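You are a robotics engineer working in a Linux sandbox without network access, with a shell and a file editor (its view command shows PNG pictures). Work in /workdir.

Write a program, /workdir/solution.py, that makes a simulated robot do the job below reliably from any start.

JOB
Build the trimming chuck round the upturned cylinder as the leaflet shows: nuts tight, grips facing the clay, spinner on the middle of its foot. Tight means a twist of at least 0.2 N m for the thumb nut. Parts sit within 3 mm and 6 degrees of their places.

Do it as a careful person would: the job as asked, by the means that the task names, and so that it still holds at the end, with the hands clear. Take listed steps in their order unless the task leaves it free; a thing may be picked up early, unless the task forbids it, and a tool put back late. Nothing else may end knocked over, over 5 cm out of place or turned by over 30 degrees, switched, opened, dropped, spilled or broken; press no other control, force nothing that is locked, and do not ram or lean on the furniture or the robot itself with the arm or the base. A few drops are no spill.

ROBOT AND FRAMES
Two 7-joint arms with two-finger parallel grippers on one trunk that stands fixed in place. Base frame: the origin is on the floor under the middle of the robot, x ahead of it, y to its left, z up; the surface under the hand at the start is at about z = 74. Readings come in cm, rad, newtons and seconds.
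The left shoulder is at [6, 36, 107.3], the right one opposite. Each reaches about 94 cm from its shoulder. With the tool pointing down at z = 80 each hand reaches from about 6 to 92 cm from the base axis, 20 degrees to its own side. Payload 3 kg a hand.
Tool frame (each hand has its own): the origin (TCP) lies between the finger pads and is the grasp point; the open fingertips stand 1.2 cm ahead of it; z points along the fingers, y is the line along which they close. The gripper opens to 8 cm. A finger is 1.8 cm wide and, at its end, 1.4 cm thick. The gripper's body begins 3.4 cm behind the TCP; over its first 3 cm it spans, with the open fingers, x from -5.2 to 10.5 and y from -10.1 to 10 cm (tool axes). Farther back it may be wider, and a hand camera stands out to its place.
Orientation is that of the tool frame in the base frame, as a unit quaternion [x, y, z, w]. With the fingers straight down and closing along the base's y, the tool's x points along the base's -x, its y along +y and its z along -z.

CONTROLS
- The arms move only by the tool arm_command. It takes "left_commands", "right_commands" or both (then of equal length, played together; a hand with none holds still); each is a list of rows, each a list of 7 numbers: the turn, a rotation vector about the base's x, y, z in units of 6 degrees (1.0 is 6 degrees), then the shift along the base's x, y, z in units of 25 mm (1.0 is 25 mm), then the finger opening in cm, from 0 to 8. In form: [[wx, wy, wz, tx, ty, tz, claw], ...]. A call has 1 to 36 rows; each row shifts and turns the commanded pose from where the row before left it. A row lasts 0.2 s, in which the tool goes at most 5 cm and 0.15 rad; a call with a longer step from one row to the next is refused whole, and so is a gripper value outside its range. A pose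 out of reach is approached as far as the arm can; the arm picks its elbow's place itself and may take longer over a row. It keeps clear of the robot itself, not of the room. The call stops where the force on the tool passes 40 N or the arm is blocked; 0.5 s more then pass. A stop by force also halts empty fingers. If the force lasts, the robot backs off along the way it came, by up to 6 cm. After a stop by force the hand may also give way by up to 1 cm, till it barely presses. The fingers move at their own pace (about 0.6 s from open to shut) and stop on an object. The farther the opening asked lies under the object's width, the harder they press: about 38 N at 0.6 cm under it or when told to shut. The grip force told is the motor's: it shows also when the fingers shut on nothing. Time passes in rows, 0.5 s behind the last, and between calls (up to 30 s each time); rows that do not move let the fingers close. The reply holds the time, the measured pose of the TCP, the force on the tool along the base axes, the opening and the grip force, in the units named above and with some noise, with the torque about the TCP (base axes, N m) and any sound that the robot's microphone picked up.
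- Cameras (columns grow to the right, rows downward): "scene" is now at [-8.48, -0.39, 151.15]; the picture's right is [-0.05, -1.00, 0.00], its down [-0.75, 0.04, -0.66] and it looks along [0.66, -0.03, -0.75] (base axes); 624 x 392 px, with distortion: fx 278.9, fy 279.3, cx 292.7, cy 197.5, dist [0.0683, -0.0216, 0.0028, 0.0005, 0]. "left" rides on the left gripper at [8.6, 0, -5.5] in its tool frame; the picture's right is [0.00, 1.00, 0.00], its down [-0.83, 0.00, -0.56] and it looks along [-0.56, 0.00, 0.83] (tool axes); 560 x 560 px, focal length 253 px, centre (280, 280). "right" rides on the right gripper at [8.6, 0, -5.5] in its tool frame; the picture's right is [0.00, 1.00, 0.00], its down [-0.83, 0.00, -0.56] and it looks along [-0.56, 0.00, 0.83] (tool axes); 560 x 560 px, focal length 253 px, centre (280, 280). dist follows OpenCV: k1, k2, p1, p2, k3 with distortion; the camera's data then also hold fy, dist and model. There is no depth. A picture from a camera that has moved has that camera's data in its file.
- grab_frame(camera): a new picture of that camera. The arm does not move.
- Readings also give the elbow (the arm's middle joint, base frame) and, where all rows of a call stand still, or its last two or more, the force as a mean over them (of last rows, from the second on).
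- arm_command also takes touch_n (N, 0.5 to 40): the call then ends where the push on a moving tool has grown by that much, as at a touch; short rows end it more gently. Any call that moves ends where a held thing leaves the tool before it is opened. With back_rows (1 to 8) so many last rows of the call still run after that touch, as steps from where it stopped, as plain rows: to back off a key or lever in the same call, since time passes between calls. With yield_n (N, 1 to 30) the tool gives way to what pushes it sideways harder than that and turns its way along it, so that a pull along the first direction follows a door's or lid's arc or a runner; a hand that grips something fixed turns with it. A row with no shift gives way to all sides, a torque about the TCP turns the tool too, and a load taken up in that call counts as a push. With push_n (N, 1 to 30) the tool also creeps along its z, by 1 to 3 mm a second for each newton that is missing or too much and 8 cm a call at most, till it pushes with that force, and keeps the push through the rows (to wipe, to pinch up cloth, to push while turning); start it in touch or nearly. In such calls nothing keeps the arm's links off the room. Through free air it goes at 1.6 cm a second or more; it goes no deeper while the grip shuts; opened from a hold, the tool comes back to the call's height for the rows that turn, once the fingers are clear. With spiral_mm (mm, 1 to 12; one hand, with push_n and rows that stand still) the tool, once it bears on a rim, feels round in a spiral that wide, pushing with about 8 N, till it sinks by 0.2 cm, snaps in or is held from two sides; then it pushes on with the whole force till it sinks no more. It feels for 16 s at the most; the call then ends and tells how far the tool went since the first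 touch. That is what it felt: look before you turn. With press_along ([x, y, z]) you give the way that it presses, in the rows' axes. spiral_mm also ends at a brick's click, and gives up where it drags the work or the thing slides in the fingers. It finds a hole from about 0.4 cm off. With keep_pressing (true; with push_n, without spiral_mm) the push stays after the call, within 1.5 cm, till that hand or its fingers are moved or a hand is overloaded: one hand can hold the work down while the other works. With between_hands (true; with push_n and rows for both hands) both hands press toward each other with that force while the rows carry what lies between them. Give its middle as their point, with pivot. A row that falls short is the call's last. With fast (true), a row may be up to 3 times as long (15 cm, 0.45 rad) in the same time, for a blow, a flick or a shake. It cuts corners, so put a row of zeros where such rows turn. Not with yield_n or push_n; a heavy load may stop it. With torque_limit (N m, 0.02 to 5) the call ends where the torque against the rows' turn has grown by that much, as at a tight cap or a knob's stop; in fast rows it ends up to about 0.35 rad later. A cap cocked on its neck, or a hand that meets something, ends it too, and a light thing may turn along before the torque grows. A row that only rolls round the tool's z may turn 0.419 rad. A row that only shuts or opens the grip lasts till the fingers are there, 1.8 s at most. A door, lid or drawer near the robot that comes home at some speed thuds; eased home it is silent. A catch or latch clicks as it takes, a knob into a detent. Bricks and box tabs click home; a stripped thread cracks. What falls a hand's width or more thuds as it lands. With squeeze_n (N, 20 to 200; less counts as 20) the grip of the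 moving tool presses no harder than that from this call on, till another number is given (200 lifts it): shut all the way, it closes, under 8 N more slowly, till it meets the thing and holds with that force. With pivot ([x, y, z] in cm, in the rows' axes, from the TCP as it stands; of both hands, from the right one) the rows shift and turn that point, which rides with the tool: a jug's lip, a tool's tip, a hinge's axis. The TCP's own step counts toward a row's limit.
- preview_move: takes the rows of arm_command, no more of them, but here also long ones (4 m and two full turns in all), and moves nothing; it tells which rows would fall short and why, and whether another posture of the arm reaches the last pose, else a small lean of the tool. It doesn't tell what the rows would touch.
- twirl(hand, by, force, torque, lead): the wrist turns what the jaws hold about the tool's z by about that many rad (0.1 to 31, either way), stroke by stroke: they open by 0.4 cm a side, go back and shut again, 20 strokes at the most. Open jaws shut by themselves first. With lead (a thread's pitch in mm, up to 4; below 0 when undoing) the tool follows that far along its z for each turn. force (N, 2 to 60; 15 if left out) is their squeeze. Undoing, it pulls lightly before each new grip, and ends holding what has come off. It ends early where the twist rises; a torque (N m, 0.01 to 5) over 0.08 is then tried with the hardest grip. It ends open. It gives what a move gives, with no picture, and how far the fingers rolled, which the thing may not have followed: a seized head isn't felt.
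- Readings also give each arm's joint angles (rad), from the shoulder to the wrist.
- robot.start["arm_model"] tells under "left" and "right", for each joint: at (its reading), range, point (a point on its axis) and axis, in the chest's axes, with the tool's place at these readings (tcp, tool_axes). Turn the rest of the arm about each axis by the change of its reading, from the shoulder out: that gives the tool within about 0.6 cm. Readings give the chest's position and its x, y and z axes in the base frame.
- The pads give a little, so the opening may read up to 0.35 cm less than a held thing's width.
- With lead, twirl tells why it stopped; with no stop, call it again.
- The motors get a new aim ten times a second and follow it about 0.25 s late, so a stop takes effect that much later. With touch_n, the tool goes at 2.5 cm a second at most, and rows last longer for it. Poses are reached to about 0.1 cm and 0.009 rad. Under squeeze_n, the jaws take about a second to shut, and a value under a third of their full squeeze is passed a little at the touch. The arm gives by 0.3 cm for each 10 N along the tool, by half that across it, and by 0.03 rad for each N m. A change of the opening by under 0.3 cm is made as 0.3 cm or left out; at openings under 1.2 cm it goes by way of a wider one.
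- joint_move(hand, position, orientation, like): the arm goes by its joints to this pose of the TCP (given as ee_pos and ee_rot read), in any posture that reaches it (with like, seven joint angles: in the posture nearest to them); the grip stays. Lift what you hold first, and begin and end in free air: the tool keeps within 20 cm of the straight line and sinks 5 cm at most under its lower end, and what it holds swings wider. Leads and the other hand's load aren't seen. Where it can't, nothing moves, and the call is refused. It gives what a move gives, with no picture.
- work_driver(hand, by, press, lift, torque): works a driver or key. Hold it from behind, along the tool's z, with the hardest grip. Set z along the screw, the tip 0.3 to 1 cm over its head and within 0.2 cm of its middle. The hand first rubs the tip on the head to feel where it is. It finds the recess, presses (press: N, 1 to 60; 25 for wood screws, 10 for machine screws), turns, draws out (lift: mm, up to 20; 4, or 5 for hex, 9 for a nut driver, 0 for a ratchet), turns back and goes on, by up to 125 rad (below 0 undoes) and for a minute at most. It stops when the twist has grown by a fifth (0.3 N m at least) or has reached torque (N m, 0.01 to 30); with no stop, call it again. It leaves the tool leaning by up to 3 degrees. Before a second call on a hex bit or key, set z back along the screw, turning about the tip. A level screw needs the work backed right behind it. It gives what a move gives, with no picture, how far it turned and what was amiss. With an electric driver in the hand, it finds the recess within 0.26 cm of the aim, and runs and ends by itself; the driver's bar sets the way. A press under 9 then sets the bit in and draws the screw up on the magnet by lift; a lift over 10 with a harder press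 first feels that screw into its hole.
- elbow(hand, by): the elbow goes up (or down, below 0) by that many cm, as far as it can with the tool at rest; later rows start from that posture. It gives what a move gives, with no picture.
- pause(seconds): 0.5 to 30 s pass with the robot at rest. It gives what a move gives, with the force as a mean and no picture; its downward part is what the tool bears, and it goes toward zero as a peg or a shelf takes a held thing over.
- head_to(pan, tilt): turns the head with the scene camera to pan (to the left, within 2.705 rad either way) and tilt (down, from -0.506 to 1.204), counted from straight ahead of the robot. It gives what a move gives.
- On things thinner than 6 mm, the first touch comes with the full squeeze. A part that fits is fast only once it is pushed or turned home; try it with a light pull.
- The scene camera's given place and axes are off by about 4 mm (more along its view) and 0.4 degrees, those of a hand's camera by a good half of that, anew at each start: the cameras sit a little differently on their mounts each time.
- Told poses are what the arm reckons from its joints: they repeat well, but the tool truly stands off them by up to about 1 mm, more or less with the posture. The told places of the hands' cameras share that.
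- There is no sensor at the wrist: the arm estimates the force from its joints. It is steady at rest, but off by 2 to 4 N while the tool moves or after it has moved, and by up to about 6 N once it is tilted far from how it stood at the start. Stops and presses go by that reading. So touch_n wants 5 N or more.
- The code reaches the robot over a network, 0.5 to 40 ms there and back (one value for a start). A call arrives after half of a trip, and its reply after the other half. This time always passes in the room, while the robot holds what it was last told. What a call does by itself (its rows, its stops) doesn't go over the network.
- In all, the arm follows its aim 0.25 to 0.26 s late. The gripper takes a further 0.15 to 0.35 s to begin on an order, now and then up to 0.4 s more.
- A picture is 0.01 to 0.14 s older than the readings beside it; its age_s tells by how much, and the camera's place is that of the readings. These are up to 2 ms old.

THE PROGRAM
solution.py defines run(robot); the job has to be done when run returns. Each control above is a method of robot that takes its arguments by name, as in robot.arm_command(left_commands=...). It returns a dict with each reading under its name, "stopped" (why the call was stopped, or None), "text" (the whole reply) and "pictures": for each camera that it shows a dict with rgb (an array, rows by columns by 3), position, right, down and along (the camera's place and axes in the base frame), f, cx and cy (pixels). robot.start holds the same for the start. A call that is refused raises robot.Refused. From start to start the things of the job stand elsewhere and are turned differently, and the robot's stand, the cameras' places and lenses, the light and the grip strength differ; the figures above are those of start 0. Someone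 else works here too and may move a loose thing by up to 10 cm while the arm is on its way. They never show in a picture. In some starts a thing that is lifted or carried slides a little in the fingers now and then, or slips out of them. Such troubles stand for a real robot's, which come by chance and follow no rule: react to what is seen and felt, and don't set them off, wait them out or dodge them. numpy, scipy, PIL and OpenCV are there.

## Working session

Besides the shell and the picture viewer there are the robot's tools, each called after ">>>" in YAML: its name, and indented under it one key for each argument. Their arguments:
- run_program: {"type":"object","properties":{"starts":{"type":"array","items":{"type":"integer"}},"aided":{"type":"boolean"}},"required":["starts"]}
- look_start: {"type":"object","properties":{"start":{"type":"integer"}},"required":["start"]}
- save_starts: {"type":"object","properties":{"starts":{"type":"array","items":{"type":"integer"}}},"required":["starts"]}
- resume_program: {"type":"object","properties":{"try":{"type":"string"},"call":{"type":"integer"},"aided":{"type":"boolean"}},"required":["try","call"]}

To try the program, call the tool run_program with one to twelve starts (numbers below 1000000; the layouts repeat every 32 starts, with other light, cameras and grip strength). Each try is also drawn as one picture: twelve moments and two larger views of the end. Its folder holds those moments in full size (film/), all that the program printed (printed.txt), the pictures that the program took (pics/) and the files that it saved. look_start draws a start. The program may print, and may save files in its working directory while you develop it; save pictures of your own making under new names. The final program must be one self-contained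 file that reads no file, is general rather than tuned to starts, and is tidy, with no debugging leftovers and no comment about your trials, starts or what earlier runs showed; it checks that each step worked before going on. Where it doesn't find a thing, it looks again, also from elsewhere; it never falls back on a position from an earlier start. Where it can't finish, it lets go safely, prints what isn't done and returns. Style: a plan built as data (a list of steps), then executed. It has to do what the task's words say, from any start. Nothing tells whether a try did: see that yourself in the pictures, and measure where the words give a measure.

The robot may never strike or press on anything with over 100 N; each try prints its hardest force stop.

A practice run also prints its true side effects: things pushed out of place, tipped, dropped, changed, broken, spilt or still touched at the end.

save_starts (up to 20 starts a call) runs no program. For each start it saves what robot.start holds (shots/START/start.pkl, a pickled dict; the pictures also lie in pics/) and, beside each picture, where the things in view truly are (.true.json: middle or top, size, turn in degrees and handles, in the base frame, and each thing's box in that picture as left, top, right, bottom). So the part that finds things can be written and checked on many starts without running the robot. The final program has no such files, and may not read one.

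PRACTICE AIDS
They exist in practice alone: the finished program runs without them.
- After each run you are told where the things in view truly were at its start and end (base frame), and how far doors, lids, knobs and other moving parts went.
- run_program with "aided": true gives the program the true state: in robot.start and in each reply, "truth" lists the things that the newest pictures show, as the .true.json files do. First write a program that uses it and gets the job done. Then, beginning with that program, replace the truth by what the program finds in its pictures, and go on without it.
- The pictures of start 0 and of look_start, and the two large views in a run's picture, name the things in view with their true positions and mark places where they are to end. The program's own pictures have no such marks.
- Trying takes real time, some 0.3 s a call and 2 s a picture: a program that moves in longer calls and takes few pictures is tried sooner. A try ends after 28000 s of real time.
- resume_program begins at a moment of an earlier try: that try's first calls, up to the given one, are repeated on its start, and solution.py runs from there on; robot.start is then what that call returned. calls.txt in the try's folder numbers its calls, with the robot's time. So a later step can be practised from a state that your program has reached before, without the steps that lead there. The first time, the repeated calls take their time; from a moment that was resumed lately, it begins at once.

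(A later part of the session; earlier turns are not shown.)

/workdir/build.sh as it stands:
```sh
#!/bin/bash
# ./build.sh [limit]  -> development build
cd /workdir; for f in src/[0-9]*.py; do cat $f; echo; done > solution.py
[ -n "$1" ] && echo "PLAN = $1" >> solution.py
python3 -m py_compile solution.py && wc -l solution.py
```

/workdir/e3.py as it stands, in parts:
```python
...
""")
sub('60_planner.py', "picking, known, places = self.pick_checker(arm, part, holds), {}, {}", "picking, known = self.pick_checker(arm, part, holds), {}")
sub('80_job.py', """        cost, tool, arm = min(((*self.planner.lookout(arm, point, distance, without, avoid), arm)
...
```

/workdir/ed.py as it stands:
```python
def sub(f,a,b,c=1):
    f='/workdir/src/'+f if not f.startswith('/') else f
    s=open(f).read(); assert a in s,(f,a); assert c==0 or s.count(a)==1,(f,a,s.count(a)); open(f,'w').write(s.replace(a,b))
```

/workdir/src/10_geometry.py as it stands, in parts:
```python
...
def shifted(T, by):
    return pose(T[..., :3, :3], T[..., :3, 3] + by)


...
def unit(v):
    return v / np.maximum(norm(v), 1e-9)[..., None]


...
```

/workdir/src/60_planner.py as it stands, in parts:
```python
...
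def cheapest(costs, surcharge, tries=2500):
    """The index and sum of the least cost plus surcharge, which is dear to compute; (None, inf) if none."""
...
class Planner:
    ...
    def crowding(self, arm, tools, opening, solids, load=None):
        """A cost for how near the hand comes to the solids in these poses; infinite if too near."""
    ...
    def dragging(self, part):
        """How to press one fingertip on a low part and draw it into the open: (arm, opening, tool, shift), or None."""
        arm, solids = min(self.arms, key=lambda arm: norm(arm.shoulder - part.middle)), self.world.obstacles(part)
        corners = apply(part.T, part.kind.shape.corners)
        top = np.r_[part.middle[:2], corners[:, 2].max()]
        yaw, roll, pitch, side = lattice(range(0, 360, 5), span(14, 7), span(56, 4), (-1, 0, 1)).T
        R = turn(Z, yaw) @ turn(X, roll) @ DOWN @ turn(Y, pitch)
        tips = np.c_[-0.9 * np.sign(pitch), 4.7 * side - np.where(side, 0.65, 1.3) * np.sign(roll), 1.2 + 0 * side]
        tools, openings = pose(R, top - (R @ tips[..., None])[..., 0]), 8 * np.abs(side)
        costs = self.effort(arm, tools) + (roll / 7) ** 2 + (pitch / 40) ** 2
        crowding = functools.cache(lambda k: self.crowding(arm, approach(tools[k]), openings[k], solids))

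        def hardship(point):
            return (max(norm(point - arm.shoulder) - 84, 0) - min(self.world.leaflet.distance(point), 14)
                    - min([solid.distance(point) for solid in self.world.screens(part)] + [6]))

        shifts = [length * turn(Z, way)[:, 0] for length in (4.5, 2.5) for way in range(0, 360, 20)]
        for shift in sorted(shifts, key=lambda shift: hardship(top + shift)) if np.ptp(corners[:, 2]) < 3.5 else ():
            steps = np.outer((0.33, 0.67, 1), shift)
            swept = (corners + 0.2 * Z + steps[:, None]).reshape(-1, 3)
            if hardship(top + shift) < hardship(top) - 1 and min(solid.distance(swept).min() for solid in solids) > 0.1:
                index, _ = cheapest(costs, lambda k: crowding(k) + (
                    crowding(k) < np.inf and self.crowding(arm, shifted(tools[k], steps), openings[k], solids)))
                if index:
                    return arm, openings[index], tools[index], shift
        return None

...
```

View /workdir/v/a.png

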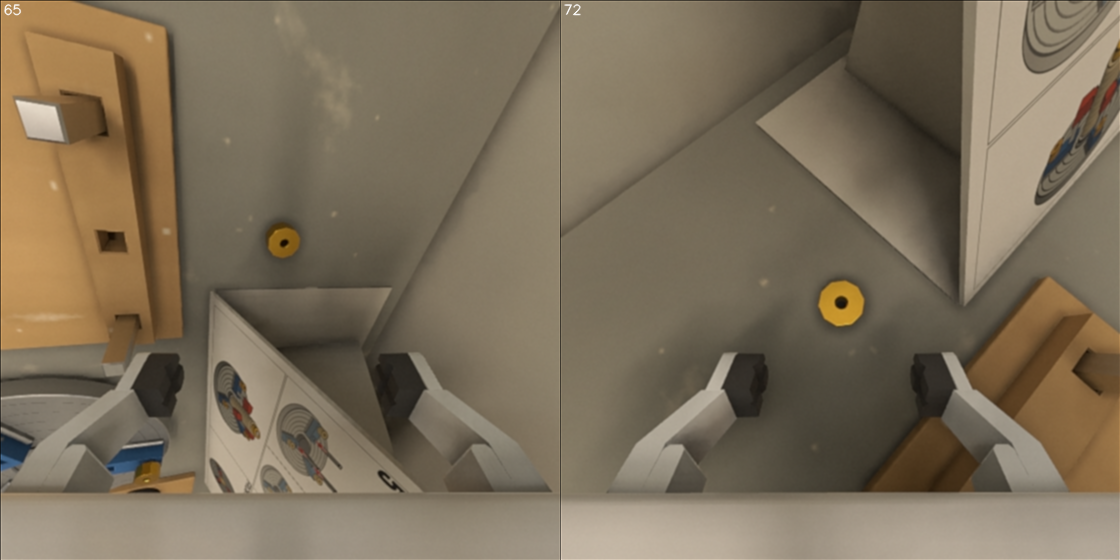

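```bash
cd /workdir && cat exp2.txt; echo; cat drag_exp.txt; echo; cat flip_exp.txt; grep -v ' stroke ' runs/029_start59/log.txt | tail -28 | cut -c1-160
```

```text
[PLAN[0], PLAN[11], PLAN[15], PLAN[19], Step('far', 'far', (np.eye(4),))]
def _far(self, _):
    part = max(self.world.loose(), key=lambda p: p.middle[0] - 100 * (p.kind.name == 'rod'))
    if part.middle[0] < 87: return True
    note('far', part.kind.name, T=part.T)
    self.check_on(part, [self.look_at(part.middle, 9, [part])[1]])
    if not self.planner.staging(part):
        if self.drag(part): return False
        return self.clear_way(lambda: self.planner.staging(part) or self.planner.dragging(part), [part], [part.middle])
    self.put_aside(part)
    return True
Job.far = _far

def _run(robot):
    job = Job(robot); job.survey(); w = job.world
    order = sorted([p for p in w.loose() if p.kind.name not in ('rod', 'cylinder')], key=lambda p: -p.middle[0])
    done = set()
    for part in order:
        if part.kind.name in done or len(done) > 2: continue
        done.add(part.kind.name)
        try:
            job.check_on(part, [job.look_at(part.middle, 9, [part])[1]])
            print(part.kind.name, part.middle, job.drag(part), part.middle)
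            job.check_on(part, [job.look_at(part.middle, 9, [part])[1]])
            print('   now', part.middle, part.upright)
            if len(done) == 1: job.put_aside(part)
        except Trouble as e: print(e); job.lost = None; job.recover(e)
    job.withdraw()

PLAN
_rc = Planner.release_costs
_FLIP = [False]
def _release_costs(self, kind, held):
    pitches, cost, left = _rc(self, kind, held)
    return (pitches, cost + 20 * (2 - 2 * left), 2 - left) if _FLIP[0] else (pitches, cost, left)
Planner.release_costs = _release_costs
def _flip(self, name, _):
    _FLIP[0] = True
    kind = KINDS[name]; doubts = kind.doubts
    part = min(self.world.loose(kind), key=lambda p: (p.upright, norm(p.middle - [55, 0, 75])))
    note('flip', name, kind.lying(part.T)[0], T=part.T)
    if angle(part.T[:3, 2], Z) > 150:
        self.look_at(part.middle, 9, [part]); _FLIP[0] = False
        return True
    self.put_aside(part)
def _right(self, name, _):
    parts = [p for p in self.world.loose(KINDS[name]) if not p.upright]
    for p in self.world.loose(KINDS[name]): note('have', name, p.kind.lying(p.T)[0], T=p.T)
    if not parts: return True
    self.put_aside(parts[0])
def _forget(self):
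    self.world.parts = []
    return True
Job.flip, Job.right, Job.forget = _flip, _right, _forget
def _plan(self):
    y = self.world.plate[1, 3]
    return {2: ['slider'], 17: ['nut'], 20: ['grip'], 11: ['spinner'], -7: ['slider', 'nut'], -1: ['grip', 'spinner']}[min((2, 17, 20, 11, -7, -1), key=lambda v: abs(v - y))]
def _run(robot):
    job = Job(robot)
    try:
        job.carry_out(PLAN[0]); names = _plan(job)
        for n in names: job.carry_out(Step('flip ' + n, 'flip', (n, np.eye(4))))
        job.carry_out(Step('forget', 'forget', ())); job.carry_out(PLAN[0])
        for n in names: job.carry_out(Step('right ' + n, 'right', (n, np.eye(4))))
    except Hopeless as e: print('Stopped', e)
    job.withdraw()
[273s c172 p41] far nut | true nut err [-0.15 -0.09  0.04] yaw 21/-32.0 tilt 0/0
[274s c173 p41] elbow [ 31.19 -16.   112.77] [ 31.21 -16.01 112.7 ] 
[283s c176 p42] follow nut 1.05 0.03 0.87 | true nut err [-0.12 -0.09  0.04] yaw 21/-32.0 tilt 0/0
[310s c178 p43] follow rod 0.76 0.05 0.01 | true rod err [-0.08 -0.07  0.01] yaw 0/-90.0 tilt 0/0
[310s c178 p43] move rod left False 5.0 lean 0 False open 3.0 
[311s c180 p44] follow rod 0.73 0.01 0.0 | true rod err [-0.08 -0.06  0.01] yaw 0/-90.0 tilt 0/0
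[320s c187 p44] gripped 1.18 [ 0.6 -0.9 -1.1] 
[320s c188 p45] record 0.52 0.3 [0.14 0.02 0.05] [0.01 7.72 0.09] | true rod err [-0.08 -0.08  0.01] yaw 0/-90.0 tilt 0/0
[321s c189 p45] set down 0 [40.02  3.98 79.02] 
[334s c195 p45] far nut | true nut err [-0.12 -0.09  0.04] yaw 21/-32.0 tilt 0/0
[339s c197 p46] follow nut 1.07 0.1 0.14 | true nut err [-0.05 -0.16  0.04] yaw 21/-32.0 tilt 0/0
[339s c197 p46] drag left 0.0 44.0 [-0.71 -0.71  0.  ] [-0.78  4.43  0.  ] 
[358s c201 p46] pressed -0.09 [-1.7  1.  -0.1] 
[362s c202 p46] dragged [-0.56  4.59 -0.1 ] [-0.7 -1.9  8.5] 
[364s c203 p46] far nut | true nut err [-0.8   4.38  0.04] yaw 21/-32.0 tilt 0/0
[376s c206 p47] follow nut 0.95 0.18 1.37 | true nut err [-0.02 -0.06  0.04] yaw 23/-32.0 tilt 0/0
[376s c206 p47] drag left 8.0 24.0 [-0.57  0.82  0.  ] [-3.45  2.89  0.  ] 
[388s c209 p47] pressed -0.04 [-1.1  0.5 -0.2] 
[393s c210 p47] dragged [-3.25  2.62 -0.13] [ 2.5 -0.4  6.7] 
[394s c211 p47] far nut | true nut err [-3.56  2.75  0.04] yaw 23/-32.0 tilt 0/0
[396s c213 p48] follow nut 1.08 0.21 0.24 | true nut err [-0.09 -0.15  0.04] yaw 22/-32.0 tilt 0/0
[397s c215 p49] follow nut 1.06 0.04 0.25 | true nut err [-0.06 -0.12  0.04] yaw 22/-32.0 tilt 0/0
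[397s c215 p49] move nut left False 6.7 lean 16 False open 4.3 
[400s c217 p50] follow nut 0.65 0.1 1.69 | true nut err [-0.14 -0.06  0.02] yaw -12/-32.0 tilt 0/0
[411s c224 p50] gripped 2.45 [ 0.2  1.7 -0.2] 
[411s c225 p51] record 1.0 0.77 [ 0.05  0.03 -0.03] [ 0.06 -0.71  0.35] | true nut err [-0.16 -0.03 -0.08] yaw 24/-32.0 tilt 0/0
[412s c226 p51] set down 9 [40.12 15.9  75.84] 
[429s c233 p51] !!! t 429 calls 233 pics 51 real 547 cpu 67 elbow -37.01 
```

```bash
cd /workdir && python3 - <<'EOF'
from ed import sub
sub('60_planner.py','''        """How to press one fingertip on a low part and draw it into the open: (arm, opening, tool, shift), or None."""
''','''        """How to press one fingertip on a low part and draw it into the open: (arm, opening, tool, shift), or None.

        The tip bears a little behind the part's middle, so that the part does not topple.
        """
''')
sub('60_planner.py','''            steps = np.outer((0.33, 0.67, 1), shift)
            swept = (corners + 0.2 * Z + steps[:, None]).reshape(-1, 3)
''','''            steps, behind = np.outer((0, 0.33, 0.67, 1), shift), -0.3 * unit(shift)
            swept = (corners + 0.2 * Z + steps[1:, None]).reshape(-1, 3)
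''')
sub('60_planner.py','''                index, _ = cheapest(costs, lambda k: crowding(k) + (
                    crowding(k) < np.inf and self.crowding(arm, shifted(tools[k], steps), openings[k], solids)))
                if index:
                    return arm, openings[index], tools[index], shift
''','''                index, _ = cheapest(costs, lambda k: crowding(k) + (crowding(k) < np.inf and self.crowding(
                    arm, shifted(tools[k], steps + behind), openings[k], solids)))
                if index:
                    return arm, openings[index], shifted(tools[index], behind), shift
''')
EOF
sed '1s/.*/[PLAN[0], Step("far", "far", (np.eye(4),))]/' exp2.txt > exp3.txt; ./build.sh "$(cat exp3.txt)"
```

```text
1992 solution.py
```

>>> run_program:
  starts: [123,155,187,219]
  aided: true

```text
start 123: the program ran to its end; ended at 295 s after 130 calls; force stops 0; side effects: none; picture: runs/031_start123/film.png
truly, at the start (base frame, cm): chuck plate middle [71.0, 13.3, 76.6], turned -98.0 degrees; chuck slider middle [57.1, 39.8, 75.7], turned -36.0 degrees; chuck rod middle [81.0, 46.0, 77.9], turned -90.0 degrees; rubber grip middle [56.0, -6.9, 75.4], turned 52.0 degrees; chuck slider middle [71.0, 39.5, 75.8], turned 0.0 degrees; chuck rod middle [81.0, 39.5, 77.9], turned -90.0 degrees; rubber grip middle [73.5, -31.9, 75.0], turned 89.0 degrees; chuck slider middle [45.2, 48.6, 74.9], turned 111.0 degrees; chuck rod middle [81.0, 33.0, 77.9], turned -90.0 degrees; rubber grip middle [56.3, -17.1, 75.6], turned -4.0 degrees; rim cushion middle [77.0, -6.0, 75.4], turned -154.0 degrees; leather-hard cylinder middle [90.8, -20.3, 76.7], turned 96.0 degrees; trimming spinner middle [71.0, -18.0, 75.6], turned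 -95.0 degrees; thumb nut middle [70.9, 32.7, 75.6], turned -62.0 degrees; thumb nut middle [85.3, 38.2, 75.2], turned -18.0 degrees; thumb nut middle [92.2, 39.4, 74.7], turned -32.0 degrees
truly, at the end (base frame, cm): chuck plate middle [71.0, 13.3, 76.6], turned -98.0 degrees; chuck slider middle [57.1, 39.8, 75.7], turned -36.0 degrees; chuck rod middle [81.0, 46.0, 77.9], turned -90.0 degrees; rubber grip middle [56.0, -6.9, 75.4], turned 52.0 degrees; chuck slider middle [71.0, 39.5, 75.8], turned 0.0 degrees; chuck rod middle [40.2, 4.0, 77.0], turned -90.0 degrees; rubber grip middle [73.5, -31.9, 75.0], turned 89.0 degrees; chuck slider middle [45.2, 48.6, 74.9], turned 111.0 degrees; chuck rod middle [81.0, 33.0, 77.9], turned -90.0 degrees; rubber grip middle [56.3, -17.1, 75.6], turned -4.0 degrees; rim cushion middle [77.0, -6.0, 75.4], turned -154.0 degrees; leather-hard cylinder middle [40.2, 16.2, 76.7], turned 149.0 degrees; trimming spinner middle [71.0, -18.0, 75.6], turned -95.0 degrees; thumb nut middle [70.9, 32.7, 75.6], turned -62.0 degrees; thumb nut middle [85.3, 38.2, 75.2], turned -18.0 degrees; thumb nut middle [90.3, 45.8, 75.2], turned 20.0 degrees
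far: the left arm did not get there: stopped in row 5 (left hand): the held thing left the tool; the commanded pose is now the measured one
t 295 calls 130 pics 33 real 376 cpu 89 elbow -36.71

start 155: the program ran to its end; ended at 237 s after 105 calls; force stops 0; side effects: none; picture: runs/031_start155/film.png
truly, at the start (base frame, cm): chuck plate middle [71.0, 13.3, 76.6], turned -98.0 degrees; chuck slider middle [57.1, 39.8, 75.7], turned -36.0 degrees; chuck rod middle [81.0, 46.0, 77.9], turned -90.0 degrees; rubber grip middle [56.0, -6.9, 75.4], turned 52.0 degrees; chuck slider middle [71.0, 39.5, 75.8], turned 0.0 degrees; chuck rod middle [81.0, 39.5, 77.9], turned -90.0 degrees; rubber grip middle [73.5, -31.9, 75.0], turned 89.0 degrees; chuck slider middle [45.2, 48.6, 74.9], turned 111.0 degrees; chuck rod middle [81.0, 33.0, 77.9], turned -90.0 degrees; rubber grip middle [56.3, -17.1, 75.6], turned -4.0 degrees; rim cushion middle [77.0, -6.0, 75.4], turned -154.0 degrees; leather-hard cylinder middle [90.8, -20.3, 76.7], turned 96.0 degrees; trimming spinner middle [71.0, -18.0, 75.6], turned -95.0 degrees; thumb nut middle [70.9, 32.7, 75.6], turned -62.0 degrees; thumb nut middle [85.3, 38.2, 75.2], turned -18.0 degrees; thumb nut middle [92.2, 39.4, 74.7], turned -32.0 degrees
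truly, at the end (base frame, cm): chuck plate middle [71.0, 13.3, 76.6], turned -98.0 degrees; chuck slider middle [57.1, 39.8, 75.7], turned -36.0 degrees; chuck rod middle [81.0, 46.0, 77.9], turned -90.0 degrees; rubber grip middle [56.0, -6.9, 75.4], turned 52.0 degrees; chuck slider middle [71.0, 39.5, 75.8], turned 0.0 degrees; chuck rod middle [40.0, 4.0, 77.0], turned -90.0 degrees; rubber grip middle [73.5, -31.9, 75.0], turned 89.0 degrees; chuck slider middle [45.2, 48.6, 74.9], turned 111.0 degrees; chuck rod middle [81.0, 33.0, 77.9], turned -90.0 degrees; rubber grip middle [56.3, -17.1, 75.6], turned -4.0 degrees; rim cushion middle [77.0, -6.0, 75.4], turned -154.0 degrees; leather-hard cylinder middle [40.0, 16.2, 76.7], turned 150.0 degrees; trimming spinner middle [71.0, -18.0, 75.6], turned -95.0 degrees; thumb nut middle [70.9, 32.7, 75.6], turned -62.0 degrees; thumb nut middle [85.3, 38.2, 75.2], turned -18.0 degrees; thumb nut middle [89.5, 47.5, 74.7], turned -32.0 degrees
t 237 calls 105 pics 26 real 298 cpu 54 elbow -37.11

start 187: the program ran to its end; ended at 242 s after 105 calls; force stops 0; side effects: none; picture: runs/031_start187/film.png
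truly, at the start (base frame, cm): chuck plate middle [71.0, 13.3, 76.6], turned -98.0 degrees; chuck slider middle [57.1, 39.7, 75.7], turned -36.0 degrees; chuck rod middle [81.0, 46.0, 77.9], turned -90.0 degrees; rubber grip middle [56.0, -6.9, 75.4], turned 52.0 degrees; chuck slider middle [71.0, 39.5, 75.8], turned 0.0 degrees; chuck rod middle [81.0, 39.5, 77.9], turned -90.0 degrees; rubber grip middle [73.5, -31.9, 75.0], turned 89.0 degrees; chuck slider middle [45.3, 48.6, 74.9], turned 111.0 degrees; chuck rod middle [81.0, 33.0, 77.9], turned -90.0 degrees; rubber grip middle [56.3, -17.1, 75.6], turned -4.0 degrees; rim cushion middle [77.0, -6.0, 75.4], turned -154.0 degrees; leather-hard cylinder middle [90.8, -20.4, 76.7], turned 96.0 degrees; trimming spinner middle [71.0, -18.1, 75.6], turned -95.0 degrees; thumb nut middle [70.9, 32.7, 75.6], turned -62.0 degrees; thumb nut middle [92.2, 39.3, 74.7], turned -32.0 degrees; trimming board middle [70.9, -13.1, 74.4], turned -95.0 degrees
truly, at the end (base frame, cm): chuck plate middle [71.0, 13.3, 76.6], turned -98.0 degrees; chuck slider middle [57.1, 39.7, 75.7], turned -36.0 degrees; chuck rod middle [81.0, 46.0, 77.9], turned -90.0 degrees; rubber grip middle [56.0, -6.9, 75.4], turned 52.0 degrees; chuck slider middle [71.0, 39.5, 75.8], turned 0.0 degrees; chuck rod middle [40.1, 4.0, 77.0], turned -90.0 degrees; rubber grip middle [73.5, -31.9, 75.0], turned 89.0 degrees; chuck slider middle [45.3, 48.6, 74.9], turned 111.0 degrees; chuck rod middle [81.0, 33.0, 77.9], turned -90.0 degrees; rubber grip middle [56.3, -17.1, 75.6], turned -4.0 degrees; rim cushion middle [77.0, -6.0, 75.4], turned -154.0 degrees; leather-hard cylinder middle [39.9, 16.1, 76.7], turned 149.0 degrees; trimming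 spinner middle [71.0, -18.1, 75.6], turned -95.0 degrees; thumb nut middle [70.9, 32.7, 75.6], turned -62.0 degrees; thumb nut middle [85.3, 38.2, 75.2], turned -18.0 degrees; thumb nut middle [89.6, 47.6, 74.7], turned -33.0 degrees
t 242 calls 105 pics 26 real 303 cpu 58 elbow -36.9

start 219: the program ran to its end; ended at 234 s after 106 calls; force stops 0; side effects: none; picture: runs/031_start219/film.png
truly, at the start (base frame, cm): chuck plate middle [71.0, 13.3, 76.6], turned -98.0 degrees; chuck slider middle [57.1, 39.8, 75.7], turned -36.0 degrees; chuck rod middle [81.0, 46.0, 77.9], turned -90.0 degrees; rubber grip middle [56.0, -6.9, 75.4], turned 52.0 degrees; chuck slider middle [71.0, 39.5, 75.8], turned 0.0 degrees; chuck rod middle [81.0, 39.5, 77.9], turned -90.0 degrees; rubber grip middle [73.5, -31.9, 75.0], turned 89.0 degrees; chuck slider middle [45.2, 48.6, 74.9], turned 111.0 degrees; chuck rod middle [81.0, 33.0, 77.9], turned -90.0 degrees; rubber grip middle [56.3, -17.1, 75.6], turned -4.0 degrees; rim cushion middle [77.0, -6.0, 75.4], turned -154.0 degrees; leather-hard cylinder middle [90.8, -20.3, 76.7], turned 96.0 degrees; trimming spinner middle [71.0, -18.0, 75.6], turned -95.0 degrees; thumb nut middle [70.9, 32.7, 75.6], turned -62.0 degrees; thumb nut middle [92.2, 39.4, 74.7], turned -32.0 degrees; trimming board middle [70.9, -13.0, 74.4], turned -95.0 degrees
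truly, at the end (base frame, cm): chuck plate middle [71.0, 13.3, 76.6], turned -98.0 degrees; chuck slider middle [57.1, 39.8, 75.7], turned -36.0 degrees; chuck rod middle [81.0, 46.0, 77.9], turned -90.0 degrees; rubber grip middle [56.0, -6.9, 75.4], turned 52.0 degrees; chuck slider middle [71.0, 39.5, 75.8], turned 0.0 degrees; chuck rod middle [39.9, 3.8, 77.0], turned -90.0 degrees; rubber grip middle [73.5, -31.9, 75.0], turned 89.0 degrees; chuck slider middle [45.2, 48.6, 74.9], turned 111.0 degrees; chuck rod middle [81.0, 33.0, 77.9], turned -90.0 degrees; rubber grip middle [56.3, -17.1, 75.6], turned -4.0 degrees; rim cushion middle [77.0, -6.0, 75.4], turned -154.0 degrees; leather-hard cylinder middle [40.1, 16.3, 76.7], turned 150.0 degrees; trimming spinner middle [71.0, -18.0, 75.6], turned -95.0 degrees; thumb nut middle [70.9, 32.7, 75.6], turned -62.0 degrees; thumb nut middle [85.3, 38.2, 75.2], turned -18.0 degrees; thumb nut middle [89.4, 47.5, 74.7], turned -32.0 degrees
t 234 calls 106 pics 28 real 287 cpu 50 elbow -36.8
```

```bash
cd /workdir && for s in 123 155 187 219; do echo == $s; grep -E 'drag|pressed|far nut|!!!|move' runs/031_start$s/log.txt | cut -c1-150; done
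```

```text
== 123
[66s c39 p16] far nut | true nut err [-0.23 -0.07  0.04] yaw 20/-32.0 tilt 0/0
[113s c43 p18] move rod left False 5.0 lean 0 False open 3.0 
[126s c56 p20] !!! far: the left arm did not get there: stopped in row 5 (left hand): the held thing left the tool; the commanded pose is now the meas
[132s c61 p21] far nut | true nut err [-0.12 -0.04  0.04] yaw 22/-32.0 tilt 0/0
[165s c65 p23] move rod left False 5.1 lean 0 False open 3.0 
[193s c85 p25] far nut | true nut err [-0.13  0.01  0.04] yaw 22/-32.0 tilt 0/0
[197s c87 p26] drag left 0.0 44.0 [-0.71 -0.71  0.  ] [-0.78  4.43  0.  ] 
[216s c91 p26] pressed 0.0 [ 1.7  0.1 -1.6] 
[221s c92 p26] dragged [-0.5   4.52 -0.02] [ 5.1 -2.1  5.8] 
[222s c93 p26] far nut | true nut err [-0.73  4.5   0.04] yaw 21/-32.0 tilt 0/0
[235s c96 p27] drag left 8.0 24.0 [ 0.34 -0.94  0.  ] [-2.25  3.9   0.  ] 
[243s c99 p27] pressed -0.01 [ 3.5 -0.5  0.2] 
[248s c100 p27] dragged [-2.22  3.83 -1.18] [ 1.4  0.  -0.1] 
[260s c106 p29] move cylinder right False 10.3 lean 16 False open 7.2 
[261s c108 p30] move cylinder right False 10.4 lean 17 False open 7.2 
[263s c110 p31] move cylinder right False 10.3 lean 16 False open 7.2 
[295s c130 p33] !!! t 295 calls 130 pics 33 real 376 cpu 89 elbow -36.71 
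== 155
[67s c39 p16] far nut | true nut err [ 0.16 -0.02 -0.16] yaw 20/-32.0 tilt 2/0
[114s c43 p18] move rod left False 5.1 lean 1 False open 3.0 
[142s c63 p20] far nut | true nut err [-0.01 -0.    0.04] yaw 21/-32.0 tilt 0/0
[147s c65 p21] drag left 0.0 44.0 [-0.71 -0.71  0.  ] [-0.78  4.43  0.  ] 
[168s c69 p21] pressed 0.05 [-2.   1.8  0.6] 
[172s c70 p21] dragged [-0.7   4.44  0.02] [-0.1 -1.7  6.2] 
[174s c71 p21] far nut | true nut err [-0.75  4.7   0.04] yaw 22/-32.0 tilt 0/0
[179s c73 p22] drag left 8.0 24.0 [-0.57  0.82  0.  ] [-2.25  3.9   0.  ] 
[187s c76 p22] pressed 0.07 [-2.2 -1.1  4.8] 
[191s c77 p22] dragged [-2.01  3.72  0.03] [ 1.6 -3.2  6.3] 
[202s c83 p24] move cylinder right False 10.4 lean 16 False open 7.2 
[237s c105 p26] !!! t 237 calls 105 pics 26 real 298 cpu 54 elbow -37.11 
== 187
[67s c39 p16] far nut | true nut err [ 0.08 -0.11 -0.16] yaw 13/-32.0 tilt 2/0
[119s c43 p18] move rod left False 5.1 lean 0 False open 3.0 
[147s c63 p20] far nut | true nut err [-0.06  0.07  0.04] yaw 21/-32.0 tilt 0/0
[151s c65 p21] drag left 0.0 44.0 [-0.71 -0.71  0.  ] [-0.78  4.43  0.  ] 
[170s c69 p21] pressed 0.03 [-2.4 -1.1 -0.6] 
[175s c70 p21] dragged [-0.59  4.67  0.01] [-0.8 -0.6  7.4] 
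[176s c71 p21] far nut | true nut err [-0.81  4.61  0.04] yaw 21/-32.0 tilt 0/0
[184s c73 p22] drag left 8.0 20.0 [-0.64  0.77  0.  ] [-2.25  3.9   0.  ] 
[192s c76 p22] pressed -0.03 [-0.7 -1.1  0.1] 
[196s c77 p22] dragged [-2.14  3.67 -0.11] [-0.3 -2.2  6.4] 
[207s c83 p24] move cylinder right False 10.4 lean 16 False open 7.2 
[242s c105 p26] !!! t 242 calls 105 pics 26 real 303 cpu 58 elbow -36.9 
== 219
[68s c39 p16] far nut | true nut err [-0.18 -0.09  0.04] yaw 10/-32.0 tilt 0/0
[113s c43 p18] move rod left False 5.1 lean 0 False open 3.0 
[140s c62 p20] far nut | true nut err [-0.04  0.17  0.04] yaw 22/-32.0 tilt 0/0
[144s c64 p21] drag left 0.0 44.0 [-0.71 -0.71  0.  ] [-0.78  4.43  0.  ] 
[164s c68 p21] pressed 0.01 [-1.   1.   0.4] 
[169s c69 p21] dragged [-0.67  4.46  0.02] [-3.  -1.7  6.6] 
[170s c70 p21] far nut | true nut err [-0.82  4.7   0.04] yaw 22/-32.0 tilt 0/0
[175s c72 p22] drag left 8.0 20.0 [-0.64  0.77  0.  ] [-2.25  3.9   0.  ] 
[183s c75 p22] pressed 0.09 [-1.8  1.8 -0.9] 
[188s c76 p22] dragged [-2.    3.59 -0.03] [ 0.2 -1.1  8. ] 
[198s c82 p24] move cylinder right False 10.3 lean 16 False open 7.2 
[199s c84 p25] move cylinder right False 10.4 lean 17 False open 7.2 
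[201s c86 p26] move cylinder right False 10.3 lean 16 False open 7.2 
[234s c106 p28] !!! t 234 calls 106 pics 28 real 287 cpu 50 elbow -36.8 
```

```bash
cd /workdir && ./build.sh; rm -f runs/02[0-7]*/pics.pkl; df -h /workdir | tail -1
```

```text
1980 solution.py
/dev/vda        252G  9.6G   72G  12% /
```

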